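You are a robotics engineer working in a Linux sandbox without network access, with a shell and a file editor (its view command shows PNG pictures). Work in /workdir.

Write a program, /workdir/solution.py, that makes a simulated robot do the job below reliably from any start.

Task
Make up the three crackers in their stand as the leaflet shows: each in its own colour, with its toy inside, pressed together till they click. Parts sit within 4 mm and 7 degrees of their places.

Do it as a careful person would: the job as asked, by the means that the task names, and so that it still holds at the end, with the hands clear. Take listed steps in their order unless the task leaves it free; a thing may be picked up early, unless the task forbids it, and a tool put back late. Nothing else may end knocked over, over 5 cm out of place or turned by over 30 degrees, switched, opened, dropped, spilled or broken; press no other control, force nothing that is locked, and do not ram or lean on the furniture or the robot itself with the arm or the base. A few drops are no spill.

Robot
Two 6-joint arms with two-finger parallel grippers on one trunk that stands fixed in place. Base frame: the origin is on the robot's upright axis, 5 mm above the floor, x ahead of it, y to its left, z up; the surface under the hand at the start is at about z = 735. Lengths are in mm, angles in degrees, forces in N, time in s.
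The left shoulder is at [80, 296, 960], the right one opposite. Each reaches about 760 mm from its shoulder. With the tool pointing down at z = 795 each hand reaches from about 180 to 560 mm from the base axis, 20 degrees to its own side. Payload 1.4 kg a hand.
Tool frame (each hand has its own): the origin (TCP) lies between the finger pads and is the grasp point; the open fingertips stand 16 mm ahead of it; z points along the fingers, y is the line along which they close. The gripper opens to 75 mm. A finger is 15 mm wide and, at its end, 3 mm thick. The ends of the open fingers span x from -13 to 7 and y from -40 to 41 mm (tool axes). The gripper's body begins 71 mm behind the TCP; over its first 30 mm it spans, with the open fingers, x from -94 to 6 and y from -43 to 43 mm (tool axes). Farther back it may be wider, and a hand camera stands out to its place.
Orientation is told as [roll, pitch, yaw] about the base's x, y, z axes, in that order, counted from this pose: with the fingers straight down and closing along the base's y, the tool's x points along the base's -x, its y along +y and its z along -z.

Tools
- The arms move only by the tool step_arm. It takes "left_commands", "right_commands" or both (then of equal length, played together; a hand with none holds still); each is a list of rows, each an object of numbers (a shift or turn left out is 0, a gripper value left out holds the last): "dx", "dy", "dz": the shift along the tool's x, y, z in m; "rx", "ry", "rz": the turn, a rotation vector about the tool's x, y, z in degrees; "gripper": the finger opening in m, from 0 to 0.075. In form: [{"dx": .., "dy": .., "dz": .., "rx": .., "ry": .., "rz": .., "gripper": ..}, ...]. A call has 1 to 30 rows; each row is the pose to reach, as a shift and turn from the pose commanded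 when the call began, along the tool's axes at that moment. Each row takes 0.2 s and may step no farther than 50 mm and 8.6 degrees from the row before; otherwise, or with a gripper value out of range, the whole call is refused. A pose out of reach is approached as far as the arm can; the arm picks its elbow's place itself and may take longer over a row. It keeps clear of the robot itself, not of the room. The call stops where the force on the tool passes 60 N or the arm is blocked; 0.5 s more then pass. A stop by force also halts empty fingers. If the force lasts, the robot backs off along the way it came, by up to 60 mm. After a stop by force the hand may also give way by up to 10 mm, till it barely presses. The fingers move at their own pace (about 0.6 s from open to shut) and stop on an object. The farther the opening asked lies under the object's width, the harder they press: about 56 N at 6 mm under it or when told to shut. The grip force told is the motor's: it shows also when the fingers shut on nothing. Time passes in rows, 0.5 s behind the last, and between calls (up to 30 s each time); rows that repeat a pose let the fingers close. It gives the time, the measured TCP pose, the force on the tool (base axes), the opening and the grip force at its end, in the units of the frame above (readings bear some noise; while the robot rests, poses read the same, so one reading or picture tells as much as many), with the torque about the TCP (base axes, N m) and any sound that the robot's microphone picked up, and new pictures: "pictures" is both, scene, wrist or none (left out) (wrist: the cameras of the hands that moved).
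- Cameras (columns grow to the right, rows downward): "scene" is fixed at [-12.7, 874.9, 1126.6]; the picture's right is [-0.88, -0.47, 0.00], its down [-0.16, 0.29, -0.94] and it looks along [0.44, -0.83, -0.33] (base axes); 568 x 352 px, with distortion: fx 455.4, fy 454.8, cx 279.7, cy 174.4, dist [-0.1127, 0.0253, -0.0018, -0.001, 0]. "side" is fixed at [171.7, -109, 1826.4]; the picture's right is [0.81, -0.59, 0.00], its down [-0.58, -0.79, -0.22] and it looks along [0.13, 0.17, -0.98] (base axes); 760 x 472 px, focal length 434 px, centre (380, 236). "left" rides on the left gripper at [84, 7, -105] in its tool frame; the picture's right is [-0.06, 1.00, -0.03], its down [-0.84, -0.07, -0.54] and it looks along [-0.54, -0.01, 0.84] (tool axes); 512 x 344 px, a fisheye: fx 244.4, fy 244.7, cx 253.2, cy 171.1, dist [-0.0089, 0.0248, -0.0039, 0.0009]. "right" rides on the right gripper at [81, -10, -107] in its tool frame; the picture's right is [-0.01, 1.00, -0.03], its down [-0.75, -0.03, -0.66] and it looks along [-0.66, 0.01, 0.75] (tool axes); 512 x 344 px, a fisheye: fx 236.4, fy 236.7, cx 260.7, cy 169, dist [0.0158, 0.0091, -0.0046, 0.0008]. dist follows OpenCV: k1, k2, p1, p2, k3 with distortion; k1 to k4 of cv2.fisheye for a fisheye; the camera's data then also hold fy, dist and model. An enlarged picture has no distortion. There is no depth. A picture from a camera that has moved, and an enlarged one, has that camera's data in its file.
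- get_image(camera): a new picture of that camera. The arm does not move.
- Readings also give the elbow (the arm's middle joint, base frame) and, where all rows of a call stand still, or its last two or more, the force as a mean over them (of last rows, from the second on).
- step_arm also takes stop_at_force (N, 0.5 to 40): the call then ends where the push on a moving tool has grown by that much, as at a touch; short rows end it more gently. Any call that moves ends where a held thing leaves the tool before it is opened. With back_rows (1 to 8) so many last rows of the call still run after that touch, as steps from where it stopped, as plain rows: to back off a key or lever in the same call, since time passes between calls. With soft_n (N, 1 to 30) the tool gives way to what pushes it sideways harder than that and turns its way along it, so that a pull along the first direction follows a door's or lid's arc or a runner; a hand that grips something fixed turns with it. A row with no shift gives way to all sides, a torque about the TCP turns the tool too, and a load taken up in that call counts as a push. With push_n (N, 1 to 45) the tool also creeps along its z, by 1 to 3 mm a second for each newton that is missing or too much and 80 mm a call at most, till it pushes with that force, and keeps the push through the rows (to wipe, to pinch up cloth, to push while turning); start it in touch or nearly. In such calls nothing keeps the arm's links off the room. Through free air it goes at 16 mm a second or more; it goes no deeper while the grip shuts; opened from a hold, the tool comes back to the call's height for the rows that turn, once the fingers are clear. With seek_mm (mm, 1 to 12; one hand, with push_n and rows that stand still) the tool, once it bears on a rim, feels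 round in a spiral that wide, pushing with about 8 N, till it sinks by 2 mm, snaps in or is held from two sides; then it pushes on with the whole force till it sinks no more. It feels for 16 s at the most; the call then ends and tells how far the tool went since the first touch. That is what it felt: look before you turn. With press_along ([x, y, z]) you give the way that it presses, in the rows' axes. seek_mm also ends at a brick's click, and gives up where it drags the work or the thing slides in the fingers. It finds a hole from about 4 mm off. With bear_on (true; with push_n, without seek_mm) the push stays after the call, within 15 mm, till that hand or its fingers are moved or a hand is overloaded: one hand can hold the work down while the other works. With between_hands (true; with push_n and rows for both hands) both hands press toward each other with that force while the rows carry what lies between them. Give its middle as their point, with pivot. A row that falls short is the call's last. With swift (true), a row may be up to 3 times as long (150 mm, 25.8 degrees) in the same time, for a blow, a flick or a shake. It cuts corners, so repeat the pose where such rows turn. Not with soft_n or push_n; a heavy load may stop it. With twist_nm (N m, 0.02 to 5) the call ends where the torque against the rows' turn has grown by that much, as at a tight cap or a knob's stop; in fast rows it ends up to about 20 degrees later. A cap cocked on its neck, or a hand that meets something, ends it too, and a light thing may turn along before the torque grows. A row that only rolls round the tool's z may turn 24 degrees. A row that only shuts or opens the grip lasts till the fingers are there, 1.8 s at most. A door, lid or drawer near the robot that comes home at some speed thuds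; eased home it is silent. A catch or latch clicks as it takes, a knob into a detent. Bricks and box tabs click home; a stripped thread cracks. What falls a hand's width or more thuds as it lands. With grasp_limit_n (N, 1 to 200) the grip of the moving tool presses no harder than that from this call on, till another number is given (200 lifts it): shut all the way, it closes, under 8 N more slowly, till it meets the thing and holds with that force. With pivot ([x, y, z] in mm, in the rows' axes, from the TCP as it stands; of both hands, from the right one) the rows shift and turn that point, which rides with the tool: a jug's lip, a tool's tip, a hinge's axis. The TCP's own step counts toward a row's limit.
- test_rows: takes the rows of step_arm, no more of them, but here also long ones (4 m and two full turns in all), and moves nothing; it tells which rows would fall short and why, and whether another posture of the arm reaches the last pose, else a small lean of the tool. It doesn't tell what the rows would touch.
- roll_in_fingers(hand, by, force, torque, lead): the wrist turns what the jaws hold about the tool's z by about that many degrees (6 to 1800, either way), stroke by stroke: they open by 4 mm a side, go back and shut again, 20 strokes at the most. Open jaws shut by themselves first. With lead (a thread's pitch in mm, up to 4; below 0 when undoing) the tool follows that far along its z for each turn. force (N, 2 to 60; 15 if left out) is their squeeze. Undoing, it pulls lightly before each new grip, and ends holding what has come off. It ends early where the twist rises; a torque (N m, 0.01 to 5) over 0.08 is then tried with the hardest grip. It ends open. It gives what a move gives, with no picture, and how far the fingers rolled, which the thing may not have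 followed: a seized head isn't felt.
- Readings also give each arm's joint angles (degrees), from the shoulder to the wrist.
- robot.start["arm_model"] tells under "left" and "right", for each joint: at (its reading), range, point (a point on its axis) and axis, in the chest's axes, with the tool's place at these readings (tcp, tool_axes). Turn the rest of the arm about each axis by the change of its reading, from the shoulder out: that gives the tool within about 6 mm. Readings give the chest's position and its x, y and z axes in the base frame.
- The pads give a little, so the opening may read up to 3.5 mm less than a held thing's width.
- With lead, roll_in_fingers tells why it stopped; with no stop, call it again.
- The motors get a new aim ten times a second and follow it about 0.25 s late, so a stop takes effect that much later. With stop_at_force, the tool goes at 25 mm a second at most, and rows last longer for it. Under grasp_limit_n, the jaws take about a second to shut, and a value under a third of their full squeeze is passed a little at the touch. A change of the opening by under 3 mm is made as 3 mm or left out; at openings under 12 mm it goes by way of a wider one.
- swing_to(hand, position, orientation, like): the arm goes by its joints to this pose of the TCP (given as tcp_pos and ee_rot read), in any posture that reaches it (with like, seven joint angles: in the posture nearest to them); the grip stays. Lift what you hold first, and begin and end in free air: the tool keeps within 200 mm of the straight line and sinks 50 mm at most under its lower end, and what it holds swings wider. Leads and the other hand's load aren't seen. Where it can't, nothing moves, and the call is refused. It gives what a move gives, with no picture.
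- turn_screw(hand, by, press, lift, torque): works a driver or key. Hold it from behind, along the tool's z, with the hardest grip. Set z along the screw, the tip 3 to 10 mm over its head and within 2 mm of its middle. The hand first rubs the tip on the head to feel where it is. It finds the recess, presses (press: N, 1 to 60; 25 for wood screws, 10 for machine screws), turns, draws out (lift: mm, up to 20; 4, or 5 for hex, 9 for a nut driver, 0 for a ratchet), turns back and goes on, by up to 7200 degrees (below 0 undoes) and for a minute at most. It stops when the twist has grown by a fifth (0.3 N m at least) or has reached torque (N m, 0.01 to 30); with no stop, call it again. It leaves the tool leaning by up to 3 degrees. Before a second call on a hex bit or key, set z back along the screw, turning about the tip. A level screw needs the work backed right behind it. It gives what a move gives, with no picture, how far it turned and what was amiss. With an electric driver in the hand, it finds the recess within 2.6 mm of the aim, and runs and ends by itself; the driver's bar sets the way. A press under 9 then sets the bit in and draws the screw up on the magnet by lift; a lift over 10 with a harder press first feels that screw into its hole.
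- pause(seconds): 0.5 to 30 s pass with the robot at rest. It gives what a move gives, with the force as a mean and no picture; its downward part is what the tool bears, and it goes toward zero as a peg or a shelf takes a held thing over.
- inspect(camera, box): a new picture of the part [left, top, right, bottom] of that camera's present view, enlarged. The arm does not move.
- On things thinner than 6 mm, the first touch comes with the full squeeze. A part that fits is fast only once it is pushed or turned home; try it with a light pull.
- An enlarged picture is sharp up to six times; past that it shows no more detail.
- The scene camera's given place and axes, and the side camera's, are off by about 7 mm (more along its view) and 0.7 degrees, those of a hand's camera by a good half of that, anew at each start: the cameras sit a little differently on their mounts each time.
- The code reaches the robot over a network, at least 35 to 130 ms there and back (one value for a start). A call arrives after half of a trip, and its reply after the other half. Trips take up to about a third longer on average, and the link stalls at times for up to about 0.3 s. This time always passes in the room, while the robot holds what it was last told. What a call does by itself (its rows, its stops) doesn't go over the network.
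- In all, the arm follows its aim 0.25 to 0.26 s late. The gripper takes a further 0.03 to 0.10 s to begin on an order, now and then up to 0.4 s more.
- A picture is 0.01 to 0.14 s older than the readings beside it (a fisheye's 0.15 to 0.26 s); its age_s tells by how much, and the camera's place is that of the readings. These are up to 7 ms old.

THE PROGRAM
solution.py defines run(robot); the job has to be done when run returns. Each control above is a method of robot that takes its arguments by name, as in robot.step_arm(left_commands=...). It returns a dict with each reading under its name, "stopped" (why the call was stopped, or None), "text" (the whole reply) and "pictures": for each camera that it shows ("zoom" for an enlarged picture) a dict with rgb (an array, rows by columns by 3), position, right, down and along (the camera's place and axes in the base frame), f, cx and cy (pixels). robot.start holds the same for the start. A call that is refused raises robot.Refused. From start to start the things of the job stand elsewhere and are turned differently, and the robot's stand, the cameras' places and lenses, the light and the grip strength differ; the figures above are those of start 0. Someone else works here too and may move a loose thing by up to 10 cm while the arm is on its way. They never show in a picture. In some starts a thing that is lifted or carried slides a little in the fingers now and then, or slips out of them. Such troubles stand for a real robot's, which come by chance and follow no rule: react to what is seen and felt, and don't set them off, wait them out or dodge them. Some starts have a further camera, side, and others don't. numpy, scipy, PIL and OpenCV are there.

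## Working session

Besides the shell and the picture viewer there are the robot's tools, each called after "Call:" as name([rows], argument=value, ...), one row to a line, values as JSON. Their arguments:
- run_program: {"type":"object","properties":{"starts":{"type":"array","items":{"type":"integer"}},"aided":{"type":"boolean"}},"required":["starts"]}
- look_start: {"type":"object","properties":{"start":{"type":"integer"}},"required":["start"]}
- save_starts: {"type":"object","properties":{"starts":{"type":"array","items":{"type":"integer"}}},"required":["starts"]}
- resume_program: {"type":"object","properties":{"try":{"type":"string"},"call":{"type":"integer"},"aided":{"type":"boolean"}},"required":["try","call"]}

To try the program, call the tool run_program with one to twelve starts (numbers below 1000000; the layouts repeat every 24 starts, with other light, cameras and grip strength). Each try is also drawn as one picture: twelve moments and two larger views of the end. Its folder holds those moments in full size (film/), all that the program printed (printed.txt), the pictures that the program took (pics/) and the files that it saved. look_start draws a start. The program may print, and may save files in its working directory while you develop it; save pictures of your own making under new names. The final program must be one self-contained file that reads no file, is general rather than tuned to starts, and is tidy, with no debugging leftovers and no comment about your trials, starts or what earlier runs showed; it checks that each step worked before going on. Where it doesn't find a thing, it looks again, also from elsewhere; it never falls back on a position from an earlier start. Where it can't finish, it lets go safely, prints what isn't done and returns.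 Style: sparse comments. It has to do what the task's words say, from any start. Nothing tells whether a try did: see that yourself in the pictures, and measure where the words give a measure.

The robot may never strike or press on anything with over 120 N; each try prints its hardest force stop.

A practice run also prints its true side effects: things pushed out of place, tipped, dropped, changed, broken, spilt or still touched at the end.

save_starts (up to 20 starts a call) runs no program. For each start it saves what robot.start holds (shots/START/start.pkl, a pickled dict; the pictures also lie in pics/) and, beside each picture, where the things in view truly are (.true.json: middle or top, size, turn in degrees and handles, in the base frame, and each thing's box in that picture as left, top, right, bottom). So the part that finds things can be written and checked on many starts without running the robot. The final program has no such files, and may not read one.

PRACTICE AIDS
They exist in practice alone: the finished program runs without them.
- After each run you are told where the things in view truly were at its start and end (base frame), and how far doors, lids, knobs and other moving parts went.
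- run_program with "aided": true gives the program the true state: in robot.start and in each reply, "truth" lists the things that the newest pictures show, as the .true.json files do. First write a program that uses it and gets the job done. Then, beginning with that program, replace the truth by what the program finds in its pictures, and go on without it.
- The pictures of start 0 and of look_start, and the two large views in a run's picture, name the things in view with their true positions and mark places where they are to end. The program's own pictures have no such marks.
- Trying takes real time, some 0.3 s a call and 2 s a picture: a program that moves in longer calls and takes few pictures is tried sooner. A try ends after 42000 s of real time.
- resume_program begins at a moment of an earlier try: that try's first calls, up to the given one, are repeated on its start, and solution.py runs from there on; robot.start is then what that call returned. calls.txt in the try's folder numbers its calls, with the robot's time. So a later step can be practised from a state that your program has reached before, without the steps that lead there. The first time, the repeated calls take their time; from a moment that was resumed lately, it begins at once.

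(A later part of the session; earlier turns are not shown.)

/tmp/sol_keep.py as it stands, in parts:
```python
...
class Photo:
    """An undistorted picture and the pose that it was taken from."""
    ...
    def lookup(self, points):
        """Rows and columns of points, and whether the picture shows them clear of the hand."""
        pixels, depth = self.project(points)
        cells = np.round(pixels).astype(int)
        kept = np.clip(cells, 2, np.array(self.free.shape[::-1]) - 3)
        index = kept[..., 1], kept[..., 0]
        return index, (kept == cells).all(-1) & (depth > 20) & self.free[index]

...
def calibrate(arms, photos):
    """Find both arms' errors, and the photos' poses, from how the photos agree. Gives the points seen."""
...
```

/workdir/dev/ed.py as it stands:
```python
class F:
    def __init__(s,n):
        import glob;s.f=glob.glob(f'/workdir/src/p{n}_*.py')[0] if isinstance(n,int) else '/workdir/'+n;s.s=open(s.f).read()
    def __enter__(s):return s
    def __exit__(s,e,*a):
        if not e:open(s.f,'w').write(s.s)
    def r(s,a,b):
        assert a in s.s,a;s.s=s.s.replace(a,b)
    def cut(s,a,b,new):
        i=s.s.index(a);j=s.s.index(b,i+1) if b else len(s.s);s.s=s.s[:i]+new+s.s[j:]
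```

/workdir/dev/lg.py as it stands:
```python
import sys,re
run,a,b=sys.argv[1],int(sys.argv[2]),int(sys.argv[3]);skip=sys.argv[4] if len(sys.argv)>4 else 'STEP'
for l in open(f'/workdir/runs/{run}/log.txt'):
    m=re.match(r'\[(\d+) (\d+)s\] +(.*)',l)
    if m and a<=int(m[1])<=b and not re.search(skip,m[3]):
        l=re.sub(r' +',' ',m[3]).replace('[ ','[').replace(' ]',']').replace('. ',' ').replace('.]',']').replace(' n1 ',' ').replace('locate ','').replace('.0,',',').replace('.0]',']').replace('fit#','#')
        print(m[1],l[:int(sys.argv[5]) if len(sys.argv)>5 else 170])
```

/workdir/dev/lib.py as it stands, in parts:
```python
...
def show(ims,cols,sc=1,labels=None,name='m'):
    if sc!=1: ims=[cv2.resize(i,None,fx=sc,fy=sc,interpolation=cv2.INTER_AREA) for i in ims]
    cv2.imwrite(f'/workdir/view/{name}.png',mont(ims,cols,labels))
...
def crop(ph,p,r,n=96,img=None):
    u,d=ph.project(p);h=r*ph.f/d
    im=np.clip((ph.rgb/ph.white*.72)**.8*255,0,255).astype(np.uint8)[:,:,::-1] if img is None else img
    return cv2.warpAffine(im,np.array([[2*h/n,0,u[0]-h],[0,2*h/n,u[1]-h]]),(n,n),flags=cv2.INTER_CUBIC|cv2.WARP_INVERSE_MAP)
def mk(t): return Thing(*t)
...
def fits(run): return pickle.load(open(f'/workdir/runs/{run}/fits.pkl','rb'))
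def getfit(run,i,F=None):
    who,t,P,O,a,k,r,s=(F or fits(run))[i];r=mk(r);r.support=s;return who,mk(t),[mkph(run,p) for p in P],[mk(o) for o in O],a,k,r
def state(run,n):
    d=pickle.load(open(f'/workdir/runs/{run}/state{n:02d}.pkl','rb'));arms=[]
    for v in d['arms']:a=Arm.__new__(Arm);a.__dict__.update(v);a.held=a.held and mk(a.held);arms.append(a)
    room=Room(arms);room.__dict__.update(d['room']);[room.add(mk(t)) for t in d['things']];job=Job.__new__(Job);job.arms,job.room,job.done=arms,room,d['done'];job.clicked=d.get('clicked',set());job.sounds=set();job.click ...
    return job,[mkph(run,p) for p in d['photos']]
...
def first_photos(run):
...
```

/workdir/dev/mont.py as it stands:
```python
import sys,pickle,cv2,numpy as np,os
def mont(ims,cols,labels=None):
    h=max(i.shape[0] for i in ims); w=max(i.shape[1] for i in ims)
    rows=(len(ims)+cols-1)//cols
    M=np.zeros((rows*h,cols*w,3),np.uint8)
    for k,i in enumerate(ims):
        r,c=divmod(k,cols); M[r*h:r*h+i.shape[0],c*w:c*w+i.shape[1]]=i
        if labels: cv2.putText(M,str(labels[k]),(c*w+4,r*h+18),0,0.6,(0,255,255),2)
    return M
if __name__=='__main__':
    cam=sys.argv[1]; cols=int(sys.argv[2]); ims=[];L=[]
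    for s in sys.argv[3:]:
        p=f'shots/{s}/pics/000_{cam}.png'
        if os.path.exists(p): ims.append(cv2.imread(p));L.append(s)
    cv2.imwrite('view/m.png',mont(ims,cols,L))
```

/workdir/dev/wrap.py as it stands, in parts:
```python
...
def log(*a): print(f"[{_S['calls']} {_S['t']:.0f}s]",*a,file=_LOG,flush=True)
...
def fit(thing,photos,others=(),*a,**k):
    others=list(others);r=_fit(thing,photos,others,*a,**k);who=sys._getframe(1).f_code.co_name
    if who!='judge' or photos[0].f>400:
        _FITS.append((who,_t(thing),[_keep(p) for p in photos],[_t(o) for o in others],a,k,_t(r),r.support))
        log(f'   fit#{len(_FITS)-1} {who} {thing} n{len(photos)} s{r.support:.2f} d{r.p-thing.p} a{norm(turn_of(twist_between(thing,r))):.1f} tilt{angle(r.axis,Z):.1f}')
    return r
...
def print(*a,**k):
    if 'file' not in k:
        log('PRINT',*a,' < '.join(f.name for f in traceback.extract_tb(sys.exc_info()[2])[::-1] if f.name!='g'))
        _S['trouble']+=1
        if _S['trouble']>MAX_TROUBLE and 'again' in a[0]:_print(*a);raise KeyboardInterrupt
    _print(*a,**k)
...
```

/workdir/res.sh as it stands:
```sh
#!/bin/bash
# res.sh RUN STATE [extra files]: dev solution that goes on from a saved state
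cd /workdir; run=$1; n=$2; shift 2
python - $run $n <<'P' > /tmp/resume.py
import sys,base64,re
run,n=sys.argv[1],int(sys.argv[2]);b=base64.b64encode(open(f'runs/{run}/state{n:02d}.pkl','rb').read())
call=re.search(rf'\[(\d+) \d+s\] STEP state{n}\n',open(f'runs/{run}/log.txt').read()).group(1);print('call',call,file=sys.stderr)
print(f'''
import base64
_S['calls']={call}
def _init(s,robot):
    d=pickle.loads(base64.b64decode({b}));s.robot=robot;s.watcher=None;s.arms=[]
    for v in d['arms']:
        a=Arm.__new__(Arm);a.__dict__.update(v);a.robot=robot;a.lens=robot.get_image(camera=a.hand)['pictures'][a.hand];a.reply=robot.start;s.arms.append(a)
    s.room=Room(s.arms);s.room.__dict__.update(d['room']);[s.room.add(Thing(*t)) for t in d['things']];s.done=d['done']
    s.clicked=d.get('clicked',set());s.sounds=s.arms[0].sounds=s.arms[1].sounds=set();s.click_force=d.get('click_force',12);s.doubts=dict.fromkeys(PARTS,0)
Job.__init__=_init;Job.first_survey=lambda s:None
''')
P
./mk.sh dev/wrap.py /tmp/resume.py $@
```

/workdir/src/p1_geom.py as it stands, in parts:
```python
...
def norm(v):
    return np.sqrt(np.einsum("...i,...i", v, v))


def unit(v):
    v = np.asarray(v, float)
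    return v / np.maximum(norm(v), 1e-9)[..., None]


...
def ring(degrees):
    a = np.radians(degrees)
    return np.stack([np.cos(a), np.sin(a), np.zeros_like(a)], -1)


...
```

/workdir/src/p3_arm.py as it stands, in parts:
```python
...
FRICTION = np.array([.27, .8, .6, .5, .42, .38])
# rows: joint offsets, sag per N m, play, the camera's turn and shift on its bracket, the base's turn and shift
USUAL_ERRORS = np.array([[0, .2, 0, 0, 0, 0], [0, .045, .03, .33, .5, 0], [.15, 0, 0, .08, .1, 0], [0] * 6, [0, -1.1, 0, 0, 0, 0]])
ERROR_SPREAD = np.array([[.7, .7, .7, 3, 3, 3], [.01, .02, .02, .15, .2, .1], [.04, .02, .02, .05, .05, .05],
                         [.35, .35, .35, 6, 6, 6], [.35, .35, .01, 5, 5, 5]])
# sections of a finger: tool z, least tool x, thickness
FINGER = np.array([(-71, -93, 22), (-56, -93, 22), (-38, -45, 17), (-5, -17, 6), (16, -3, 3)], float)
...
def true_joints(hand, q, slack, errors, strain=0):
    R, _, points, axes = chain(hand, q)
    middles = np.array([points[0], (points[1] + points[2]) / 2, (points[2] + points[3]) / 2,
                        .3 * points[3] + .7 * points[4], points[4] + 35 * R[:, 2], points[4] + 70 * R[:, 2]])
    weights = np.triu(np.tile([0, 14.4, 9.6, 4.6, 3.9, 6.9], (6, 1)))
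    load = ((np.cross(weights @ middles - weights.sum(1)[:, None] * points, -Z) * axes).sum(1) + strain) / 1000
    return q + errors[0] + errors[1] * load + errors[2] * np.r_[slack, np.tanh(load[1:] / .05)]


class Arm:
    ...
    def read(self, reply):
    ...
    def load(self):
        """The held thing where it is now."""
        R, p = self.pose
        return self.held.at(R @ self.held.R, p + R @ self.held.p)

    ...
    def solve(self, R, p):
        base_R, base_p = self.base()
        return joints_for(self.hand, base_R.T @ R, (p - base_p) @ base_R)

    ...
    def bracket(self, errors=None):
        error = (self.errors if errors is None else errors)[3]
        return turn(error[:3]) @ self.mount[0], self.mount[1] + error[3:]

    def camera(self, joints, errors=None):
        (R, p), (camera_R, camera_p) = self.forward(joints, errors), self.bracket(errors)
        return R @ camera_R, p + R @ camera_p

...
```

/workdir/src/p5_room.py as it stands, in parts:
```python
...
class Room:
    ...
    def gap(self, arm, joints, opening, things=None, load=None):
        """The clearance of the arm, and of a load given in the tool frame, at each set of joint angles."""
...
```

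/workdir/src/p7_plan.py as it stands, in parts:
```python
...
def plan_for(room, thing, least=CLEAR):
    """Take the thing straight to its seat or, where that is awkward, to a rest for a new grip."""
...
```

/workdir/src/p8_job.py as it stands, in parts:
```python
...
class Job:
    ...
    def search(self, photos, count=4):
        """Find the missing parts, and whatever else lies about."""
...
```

```bash
cd /workdir/dev && cat > sh3.py <<'E'
from lib import *
import lib,collections
np.set_printoptions(precision=1)
U,S=USUAL_ERRORS.copy(),ERROR_SPREAD.copy();_tj=true_joints;_ff=find_features
def tj(hand,q,slack,e,strain=0):
    a=np.radians(q)*2;return _tj(hand,q,slack,e,strain)+e[5]*np.sin(a)+e[6]*np.cos(a)
for run in sys.argv[1:]:
    job,_=state(run,2);F=fits(run);obs=[];seen=[];cache={}
    for i,f in enumerate(F):
        if f[7]>.6 and (f[0]=='locate' and f[4][1][3]==.3 or f[0]=='grasp' and '72' in run and f[1][:2]==('toy','blue')):
            d=f[2][0];key=f[1][:2]
            if any(k==key and norm(p-d['p'])<60 for k,p in seen):continue
            seen.append((key,d['p']));who,t,P,O,a,k,r=getfit(run,i,F);r=fit(r,P,O,(2.5,1.5),(20,20,20,.5,.5,.5))
            for j,a in enumerate(job.arms):
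                if np.allclose(a.white,d['white']):
                    bR,bp=a.bracket();R=d['R']@bR.T;J=a.solve(R,d['p']-R@bp);q=J
                    for _ in range(9):q=q+(J-_tj(a.hand,q,0,a.errors))*.7
                    obs.append((key,j,q,(r.p-d['p'])@d['R']))
    lib.find_features=lambda p:cache.get(k:=p.rgb.tobytes()[:9000]) or cache.setdefault(k,_ff(p))
    for name in 'old','tight','h2 .1','h2 .3':
        lib.USUAL_ERRORS=np.vstack([U,np.zeros((2,6))]);lib.true_joints=tj;s=np.vstack([S,np.full((2,6),1e-4)])
        if name!='old':s[1,1:3]=.004;lib.USUAL_ERRORS[1,1:3]=.041,.032
        if name[0]=='h':s[5:]=float(name[3:])
        lib.ERROR_SPREAD=s;arms,photos=first_photos(run);calibrate(arms,photos);G=collections.defaultdict(list)
        for key,j,q,v in obs:a=arms[j];R,p=a.camera(tj(a.hand,q,0,a.errors));u=unit(R@v);G[key].append((p+R@v,np.eye(3)-.9*np.outer(u,u)))
        E=[]
        for g in G.values():m=np.linalg.solve(sum(W for p,W in g),sum(W@p for p,W in g));E+=[norm(W@(p-m)) for p,W in g]
        E=np.array(E);print(run[-2:],name,len(E),'rms %.2f'%np.sqrt(np.nanmean(E**2)),np.sort(E)[-4:],flush=True)
    lib.true_joints=_tj
E
(python sh3.py 024_start72 024_start74 020_start57 024_start73 > /tmp/a.txt 2>&1 & python sh3.py 024_start81 017_start34 024_start78 024_start66 > /tmp/b.txt 2>&1; wait; cat /tmp/a.txt /tmp/b.txt)
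```

```text
72 old 12 rms 2.50 [3.1 3.5 3.6 3.6]
72 tight 12 rms 2.39 [2.8 3.3 3.6 3.6]
72 h2 .1 12 rms 1.15 [1.1 1.4 1.6 1.9]
72 h2 .3 12 rms 1.06 [1.2 1.2 1.4 2.2]
74 old 33 rms 0.85 [1.2 1.4 1.4 1.9]
74 tight 33 rms 0.83 [1.2 1.3 1.4 1.9]
74 h2 .1 33 rms 0.84 [1.3 1.3 1.4 1.8]
74 h2 .3 33 rms 1.03 [1.6 1.6 1.7 1.7]
57 old 39 rms 2.14 [3.1 4.  4.2 4.8]
57 tight 39 rms 1.93 [3.  3.6 4.  4.3]
57 h2 .1 39 rms 1.81 [3.4 3.7 4.  4.3]
57 h2 .3 39 rms 2.60 [4.2 4.3 5.  7.4]
73 old 34 rms 0.81 [1.1 1.2 1.4 1.5]
73 tight 34 rms 0.82 [1.1 1.2 1.3 1.4]
73 h2 .1 34 rms 0.87 [1.3 1.3 1.5 1.7]
73 h2 .3 34 rms 1.10 [1.8 1.8 2.1 2.3]
81 old 37 rms 1.31 [2.2 2.4 3.  3.4]
81 tight 37 rms 1.43 [2.1 3.1 3.1 3.7]
81 h2 .1 37 rms 1.23 [2.3 2.3 2.5 3. ]
81 h2 .3 37 rms 2.14 [3.4 4.1 4.4 4.7]
34 old 39 rms 2.19 [3.2 3.7 3.9 4.4]
34 tight 39 rms 2.11 [3.2 3.6 3.8 4.4]
34 h2 .1 39 rms 1.32 [2.3 2.5 2.7 3. ]
34 h2 .3 39 rms 1.67 [3.  3.1 3.3 3.7]
78 old 37 rms 0.83 [1.2 1.6 1.9 2.3]
78 tight 37 rms 0.85 [1.3 1.7 1.8 2.3]
78 h2 .1 37 rms 0.84 [1.3 1.3 1.9 2.5]
78 h2 .3 37 rms 0.96 [1.6 1.7 1.8 2.4]
66 old 23 rms 0.88 [0.9 1.  1.9 2.3]
66 tight 23 rms 0.91 [1.1 1.1 1.9 2.3]
66 h2 .1 23 rms 0.93 [1.  1.2 1.9 2.6]
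66 h2 .3 23 rms 1.06 [1.2 1.7 2.2 2.6]
```

```bash
cd /workdir/dev && cat > /tmp/e.py <<'E'
from ed import *
with F(3) as f:
    f.cut('''# rows: joint offsets''','''# sections of a finger''','''# rows: joint offsets, sag per N m, play, the camera's turn and shift on its bracket, the base's turn and shift, gear ripple
USUAL_ERRORS = np.array([[0, .2, 0, 0, 0, 0], [0, .041, .032, .33, .5, 0], [.15, 0, 0, .08, .1, 0], [0] * 6,
                         [0, -1.1, 0, 0, 0, 0], [0] * 6, [0] * 6])
ERROR_SPREAD = np.array([[.7, .7, .7, 3, 3, 3], [.01, .004, .004, .15, .2, .1], [.04, .02, .02, .05, .05, .05],
                         [.35, .35, .35, 6, 6, 6], [.35, .35, .01, 5, 5, 5], [.1] * 6, [.1] * 6])
''')
    f.r('''    return q + errors[0] + errors[1] * load + errors[2] * np.r_[slack, np.tanh(load[1:] / .05)]
''','''    ripple = (errors[5:] * ring(2 * q).T[:2]).sum(0)
    return q + errors[0] + errors[1] * load + errors[2] * np.r_[slack, np.tanh(load[1:] / .05)] + ripple
''')
with F('dev/lib.py') as f:
    f.r("a.held=a.held and mk(a.held);arms.append(a)","a.held=a.held and mk(a.held);a.errors=np.vstack([a.errors,np.zeros((2,6))])[:7];arms.append(a)")
with F('res.sh') as f:
    f.r("a.robot=robot;","a.robot=robot;a.errors=np.vstack([a.errors,np.zeros((2,6))])[:7];")
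E
grep -q ripple ../src/p3_arm.py || PYTHONPATH=. python /tmp/e.py; grep -c "ripple\|def surge" ../src/p3_arm.py; python lg.py 024_start72 620 800 'TEXT|THINGS|STEP|locate|feel' 130 | head -40; python - <<'E'
from lib import *
for n in 12,13,20:
    job,P=state('024_start72',n);room=job.room
    if ('toy','green') not in room.things:continue
    pl=plan_for(room,room.things['toy','green']);a=pl.arm;J=a.solve(pl.R,pl.p-55*pl.R[:,2]);print(n,a.hand,J,[(str(t),round(float(room.gap(a,J,45,[t])),1)) for t in room.things.values() if t.kind in('toy','foot')])
E
```

```text
4
622 #210 grasp bell s0.31 d[-17.9 15.5 -1.1] a1.9 tilt1.4
622 PRINT Looking again: the bell is not where it was grasp < step < work
723 #211 judge die n2 s0.65 d[0.3 -1.5 -1.3] a0.2 tilt0.1
723 #212 judge die n2 s0.67 d[-0.8 -0.4 1.3] a0.7 tilt0.6
723 #213 judge die n2 s0.65 d[0.4 2.1 0.5] a12.3 tilt178.0
723 #214 judge die n2 s0.57 d[-1.9 2.1 1.5] a2.7 tilt0.6
729 #215 judge red foot n2 s0.60 d[2.2 -0.7 0] a0.3 tilt0.3
735 #216 judge green foot n2 s0.81 d[-2.1 -2.3 -0.1] a0.4 tilt0.4
741 #217 judge toadstool n2 s0.98 d[-2.8 -3.1 -3.6] a1.0 tilt1.0
741 #218 judge toadstool n2 s0.44 d[2 3.8 0.6] a6.6 tilt82.6
741 #219 judge toadstool n2 s0.98 d[3.9 0.3 -3.6] a1.1 tilt1.1
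741 #220 judge toadstool n2 s0.58 d[-1.9 0.2 -4.6] a1.1 tilt45.9
741 SEARCH state21
747 #221 judge die n2 s0.34 d[3.2 4.4 1.2] a7.3 tilt162.5
747 #222 judge die n2 s0.33 d[2.4 -0.9 6.3] a0.5 tilt90.2
747 #223 judge die n2 s0.29 d[-1.9 0.9 -1] a17.1 tilt162.9
747 #224 judge die n2 s0.29 d[0.4 -0.3 -0.9] a8.3 tilt18.8
753 #225 judge die n2 s0.40 d[0.7 2.5 -0.3] a1.8 tilt89.3
753 #226 judge die n2 s0.43 d[-0 -0.6 0.1] a0.1 tilt90.6
753 #227 judge die n2 s0.46 d[0.5 0.5 -1.5] a10.2 tilt171.3
753 #228 judge die n2 s0.40 d[0.4 -2.6 -1.5] a19.5 tilt90.3
759 #229 judge die n2 s0.33 d[2.7 0.3 2.2] a12.1 tilt97.9
759 #230 judge die n2 s0.28 d[5.9 -0.6 -0.2] a12.4 tilt67.6
759 #231 judge die n2 s0.19 d[0.7 0.7 -2.8] a14.3 tilt166.9
759 #232 judge die n2 s0.24 d[9 -2.5 -2.2] a21.4 tilt95.2
766 #233 judge bell n2 s0.89 d[-0.2 -0.5 2.9] a0.1 tilt0.4
766 #234 judge bell n2 s0.89 d[-0.2 -0.7 4.6] a1.8 tilt1.8
766 #235 judge bell n2 s0.39 d[2.7 1 -4.2] a5.7 tilt95.9
766 #236 judge bell n2 s0.37 d[0.3 3.8 -3.5] a5.6 tilt47.1
767 == GRASP bell left cost 7.0 final True lean 50 open 45
770 #237 grasp bell s0.21 d[-12.7 10.3 -0.8] a1.5 tilt3.3
770 PRINT Looking again: the bell is not where it was grasp < step < work
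12 left [-40.87  60.82  66.77   2.42   4.97   3.73] [('die', 39.1), ('bell', 39.1), ('toadstool', 39.1), ('green foot', 39.1), ('red foot', 39.1), ('blue foot', 39.1)]
13 left [-40.87  60.82  66.77   2.42   4.97   3.73] [('die', 39.1), ('bell', 39.1), ('green foot', 39.1), ('red foot', 39.1), ('blue foot', 39.1), ('toadstool', 39.1)]
20 left [-41.5   61.3   64.87   4.5    2.53   0.21] [('green foot', 42.7), ('red foot', 42.7), ('blue foot', 42.7), ('toadstool', 42.7), ('die', 42.7), ('bell', 42.7)]
```

```bash
cd /workdir/dev && python lg.py 024_start75 0 900 'fit#|sight|press |TEXT|lower|STEP|final|touched|tamping|RESYNC|ease|THINGS|grasped|SOUND' 120 | head -40; grep THINGS ../runs/024_start75/log.txt | grep -oE "^\[[0-9]*|(bell|green tube) \[[^|]*" | tr '\n' ' '; echo; grep THINGS ../runs/024_start73/log.txt | grep -oE "^\[[0-9]*|(bell|die|toadstool) \[[^|]*" | tr '\n' ' '; echo; grep -E "TOY green|CHECK bell|GRASP green|TAMP green" ../runs/024_start74/log.txt | cut -c1-120
```

```text
56 SEARCH state1
140 CHECK red foot True clicked False TRUE [-1.1 -0.4 0.6] tilt 0 base [364, -49, 753] 0
217 CHECK blue foot True clicked False TRUE [0.4 -2 0.6] tilt 0 base [364, -49, 753] 0
269 CHECK green foot True clicked False TRUE [-0.3 0.3 0.6] tilt 0 base [364, -49, 753] 0
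274 PRINT Looking again: the bell is not where it was grasp < step < work
331 SEARCH state6
407 CHECK toadstool True clicked False TRUE [0 -1 -0.4] tilt 0 base [273, -76, 787] 0
408 TOY blue [0 -1 0]
442 CHECK bell True clicked False TRUE [1 0 -0.7] tilt 0 base [365, -55, 787] 0
443 TOY green [1 0 0]
488 CHECK die True clicked False TRUE [0 0 0.2] tilt 0 base [457, -36, 787] 0
489 TOY red [0 0 0]
548 CHECK blue tube False clicked False TRUE [0 0 1.2] tilt 0 base [273, -77, 787] 0
550 == TAMP blue tube
569 TOY blue [-1 0 1.5]
573 TOY blue [1 -1 0.5]
579 CHECK blue tube True clicked True TRUE [0 0 -0.8] tilt 0 base [273, -76, 787] 0
611 TOY red [-1 -2 0.5]
612 TOY red [0 0 0]
637 CHECK red tube False clicked False TRUE [0 0 1.2] tilt 0 base [458, -36, 787] 0
639 == TAMP red tube
675 CHECK red tube True clicked True TRUE [0 0 -0.8] tilt 0 base [458, -36, 787] 0
677 PRINT Looking again: a tube is nowhere to be seen step < work
739 SEARCH state15
740 PRINT Looking again: a tube is nowhere to be seen step < work
839 SEARCH state17
840 PRINT Looking again: neither hand can take the green tube next_plan < step < work
[76 green tube [514. 292. 766.] t91 m0.48  bell [ 449. -212.  757.] t0 m0.94  [338 bell [ 444. -113.  757.] t0 m0.86 size 1.078 floor 742.7 done 3 [740 [840 green tube [759. 353. 756.] t89 m0.39 size 1.078 floor 742.7 done 8 [934 green tube [760. 352. 755.] t90 m0.32 size 1.078 floor 742.7 done 8 [1026 green tube [759. 352. 756.] t88 m0.42 size 1.078 floor 742.7 done 8 [1121 green tube [760. 353. 755.] t92 m0.30 size 1.078 floor 742.7 done 8 
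[88 die [ 468. -278.  763.] t1 m0.68  toadstool [ 364. -294.  766.] t1 m0.79 size 0.951 floor 752.1 done 0 [614 [729 bell [ 500. -155.  766.] t1 m0.54 size 0.951 floor 752.1 done 5 
[88 170s] == GRASP green foot left cost 4.0 final True lean 21 open 62
[354 542s]   CHECK bell True clicked False TRUE [-1.   0.  -0.5] tilt 0 base [408.0, -66.0, 791.0] 0
[355 547s] TOY green [-1.  0.  0.]
[518 768s] TOY green [-2.  2.  0.]
[522 772s] TOY green [-2.  4.  0.]
[741 1100s] == GRASP green tube left cost 14.7 final True lean 28 open 55
[789 1161s] == TAMP green tube
[918 1339s] == GRASP green crown right cost 5.8 final True lean 31 open 62
[963 1405s] == TAMP green crown
```

```bash
cd /workdir/dev && python lg.py 024_start74 470 530 'TEXT|THINGS|STEP|locate|feel|fit#' 170; python lg.py 024_start75 76 222 'TEXT|THINGS|locate|feel|sight' 170; cat > trk.py <<'E'
from lib import *
import json,re
run=sys.argv[1];a,b=map(int,sys.argv[2:4]);p=np.array(sys.argv[4:7],float);r=float(sys.argv[7]);ims=[];L=[]
for f in sorted(glob.glob(f'/workdir/runs/{run}/pics/*_zoom.json'),key=lambda f:int(f.split('/')[-1].split('_')[0])):
    n=int(f.split('/')[-1].split('_')[0])
    if a<=n<=b:
        d=json.load(open(f));d['rgb']=cv2.imread(f[:-4]+'png')[:,:,::-1].copy();ph=Photo(d)
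        if ph.lookup(p[None])[1][0]:ims.append(crop(ph,p,r,120));L.append(str(n))
show(ims[:40],10,labels=L[:40])
E
python trk.py 024_start72 600 830 513 86 830 110
```

```text
473 sight [1.2 17.2 0.1] [-0.4 -1.1 17.2] TRUE [-1 -1 16.4] tilt 0 base [493, -78, 791] 0 lean 61 watch [279 4 103]
482 sight [0.2 10.9 0.2] [0.2 0.1 10.9] TRUE [0 0 10.4] tilt 0 base [493, -78, 791] 0 lean 60 watch [279 3 104]
483 ease 3.0 [0.4 2.6 0.2] out -0.3 F [-1.1 0.8 1.7]
486 sight [0.2 2 0.3] [0 0.1 2] TRUE [0 0 1.4] tilt 0 base [492, -78, 791] 0 lean 60 watch [279 3 104]
491 final [0.3 1.8 0.1]
491 CHECK red tube False clicked False TRUE [0 1 1.4] tilt 0 base [492, -78, 791] 0
493 == TAMP red tube
517 touched [0.9 0 1.2]
517 tamping right lean 20 [26.2 43.6 59.1 60.2 3.8 17.6]
518 TOY green [-2 2 0]
518 press 3 [1.2 -0.1 -0.6] tilt 0.3 F [2.7 1.7 6.5] gap 39.2
519 TOY blue [-1 2 0]
519 press 6 [1.4 -0.5 -0.4] tilt 0.6 F [1.9 1.9 8.2] gap 39.2
520 TOY red [-1 2 0]
520 press 9 [1 -0.5 -0.4] tilt 0.3 F [-1.5 -0.4 8.6] gap 39.2
521 press 12 [1.4 -0.2 -0] tilt 0.3 F [-1.6 0.2 12.3] gap 39.2
522 TOY green [-2 4 0]
522 SOUND heard: snap
522 press 15 [1.3 -0.2 -1] tilt 0.2 F [0.5 0.2 14.9] gap 39.2
523 press 18 [1.4 -0 -0.8] tilt 0.3 F [-0.4 0.2 18.3] gap 39.2
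524 press 21 [1.2 -0.3 -0.7] tilt 0.4 F [-0.8 0.2 22.5] gap 39.2
525 press 15 [0.9 -0.2 -1.3] tilt 0.3 F [-2.1 -0.9 15.8] gap 39.2
526 press 8 [0.6 -0.4 -1.8] tilt 0.2 F [-0.1 -0.3 11.4] gap 39.2
527 press 3 [-0.5 -0.5 -1.9] tilt 0.2 F [-4.2 -0.8 3.2] gap 39.2
528 press 0 [-0.4 -0.1 -2.4] tilt 0.2 F [-2.6 -2.5 0.8] gap 39.2
76 STEP state2
76 == GRASP red foot left cost 4.1 final True lean 20 open 67
79 #12 grasp red foot s0.97 d[0.2 0 -0.8] a1.1 tilt0.2
87 grasped True gap 47.4 of 48.5 [-0.8 0.2 0.1]
132 ease -0.6 [0.4 -0.2 0.2] out -0.3 F [-0.1 0.4 -0.1]
140 final [0.2 -0.1 0.1]
140 CHECK red foot True clicked False TRUE [-1.1 -0.4 0.6] tilt 0 base [364, -49, 753] 0
142 STEP state3
142 == GRASP blue foot left cost 4.2 final True lean 20 open 67
145 #48 grasp blue foot s0.90 d[0.5 0.1 -0.1] a0.5 tilt0.1
153 grasped True gap 47.4 of 48.5 [-1.9 0.6 0.2]
195 ease -0.6 [2.7 11.5 0.7] out 2.7 F [-1.5 1.5 8.2]
209 ease -0.6 [0.8 -0.5 0.1] out 0.7 F [-0.6 -0.6 1.4]
217 final [0.7 -0.2 0.2]
217 CHECK blue foot True clicked False TRUE [0.4 -2 0.6] tilt 0 base [364, -49, 753] 0
219 STEP state4
219 == GRASP green foot left cost 4.3 final True lean 10 open 67
222 #99 grasp green foot s0.98 d[0.2 -0 -0.3] a0.4 tilt0.2
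```

View /workdir/view/m.png

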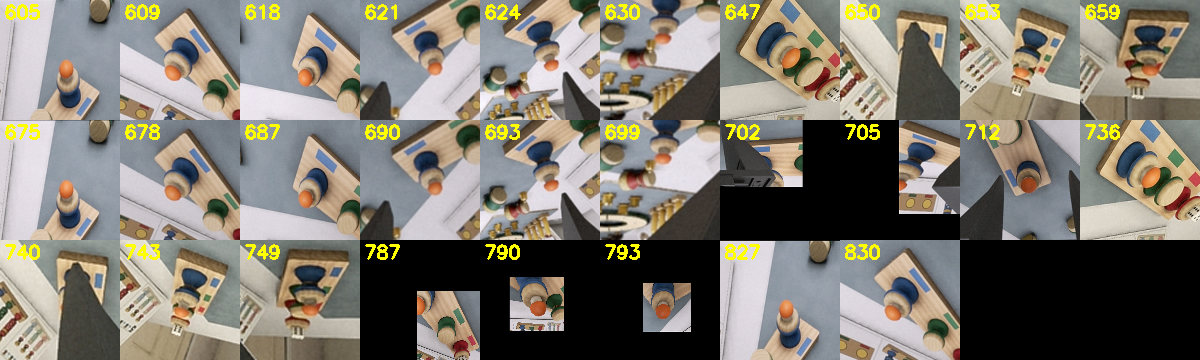

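```bash
cd /workdir/dev && cat > ty.py <<'E'
import sys,glob,re,numpy as np
for f in sorted(g for a in sys.argv[1:] for g in glob.glob(f'/workdir/runs/{a}*/log.txt')):
    o=[];last={};L=open(f).read().split('\n')
    for i,l in enumerate(L):
        if m:=re.search(r'== (\w)\w+ (\w)\w* (\w\w)',l):act=''.join(m.groups())
        if m:=re.search(r'TOY (\w)\w+ \[(.*)\]',l):
            v=np.array(m[2].split(),float)
            if m[1] in last and np.hypot(*v[:2])>2.1:
                nx=next(x for x in L[i:] if 'TOY' not in x and 'fit#' not in x and 'SOUND' not in x);o.append(f'{act}:{nx.split()[2]}:{m[1]}{np.hypot(*v[:2]):.1f}')
            last[m[1]]=v
    print(f[14:25],*o)
E
python ty.py 017 020 024; python trk.py 024_start75 40 380 560 300 766 150
```

```text
017_start34 Tgtu:press:g2.2
017_start36
017_start49
017_start53
017_start54
017_start57
017_start59
020_start53
020_start57 Gbtu:ease:b2.8
020_start61
020_start62 Trtu:press:r2.2
020_start63
020_start64
020_start65
020_start66
020_start67 Ggtu:ease:g2.2 Ggtu:ease:g2.8
020_start68
020_start69 Ggcr:ease:g2.2
020_start70 Grtu:ease:r2.2 Gbtu:ease:b2.2
024_start53
024_start66 Trtu:press:r2.8 Trcr:TEXT:r2.8 Trcr:RESYNC:r2.2 Trcr:PRINT:r3.6 Trcr:TEXT:r2.8 Trcr:STOPPED:r2.8
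024_start72
024_start73
024_start74 Trtu:press:g2.8 Trtu:press:b2.2 Trtu:press:r2.2 Trtu:press:g4.5 Gbtu:final:b4.1 Tbcr:press:b2.2
024_start75 Grtu:sight:r2.2
024_start77
024_start78 Gdri:grasped:b2.2
024_start79
024_start80
024_start81
```

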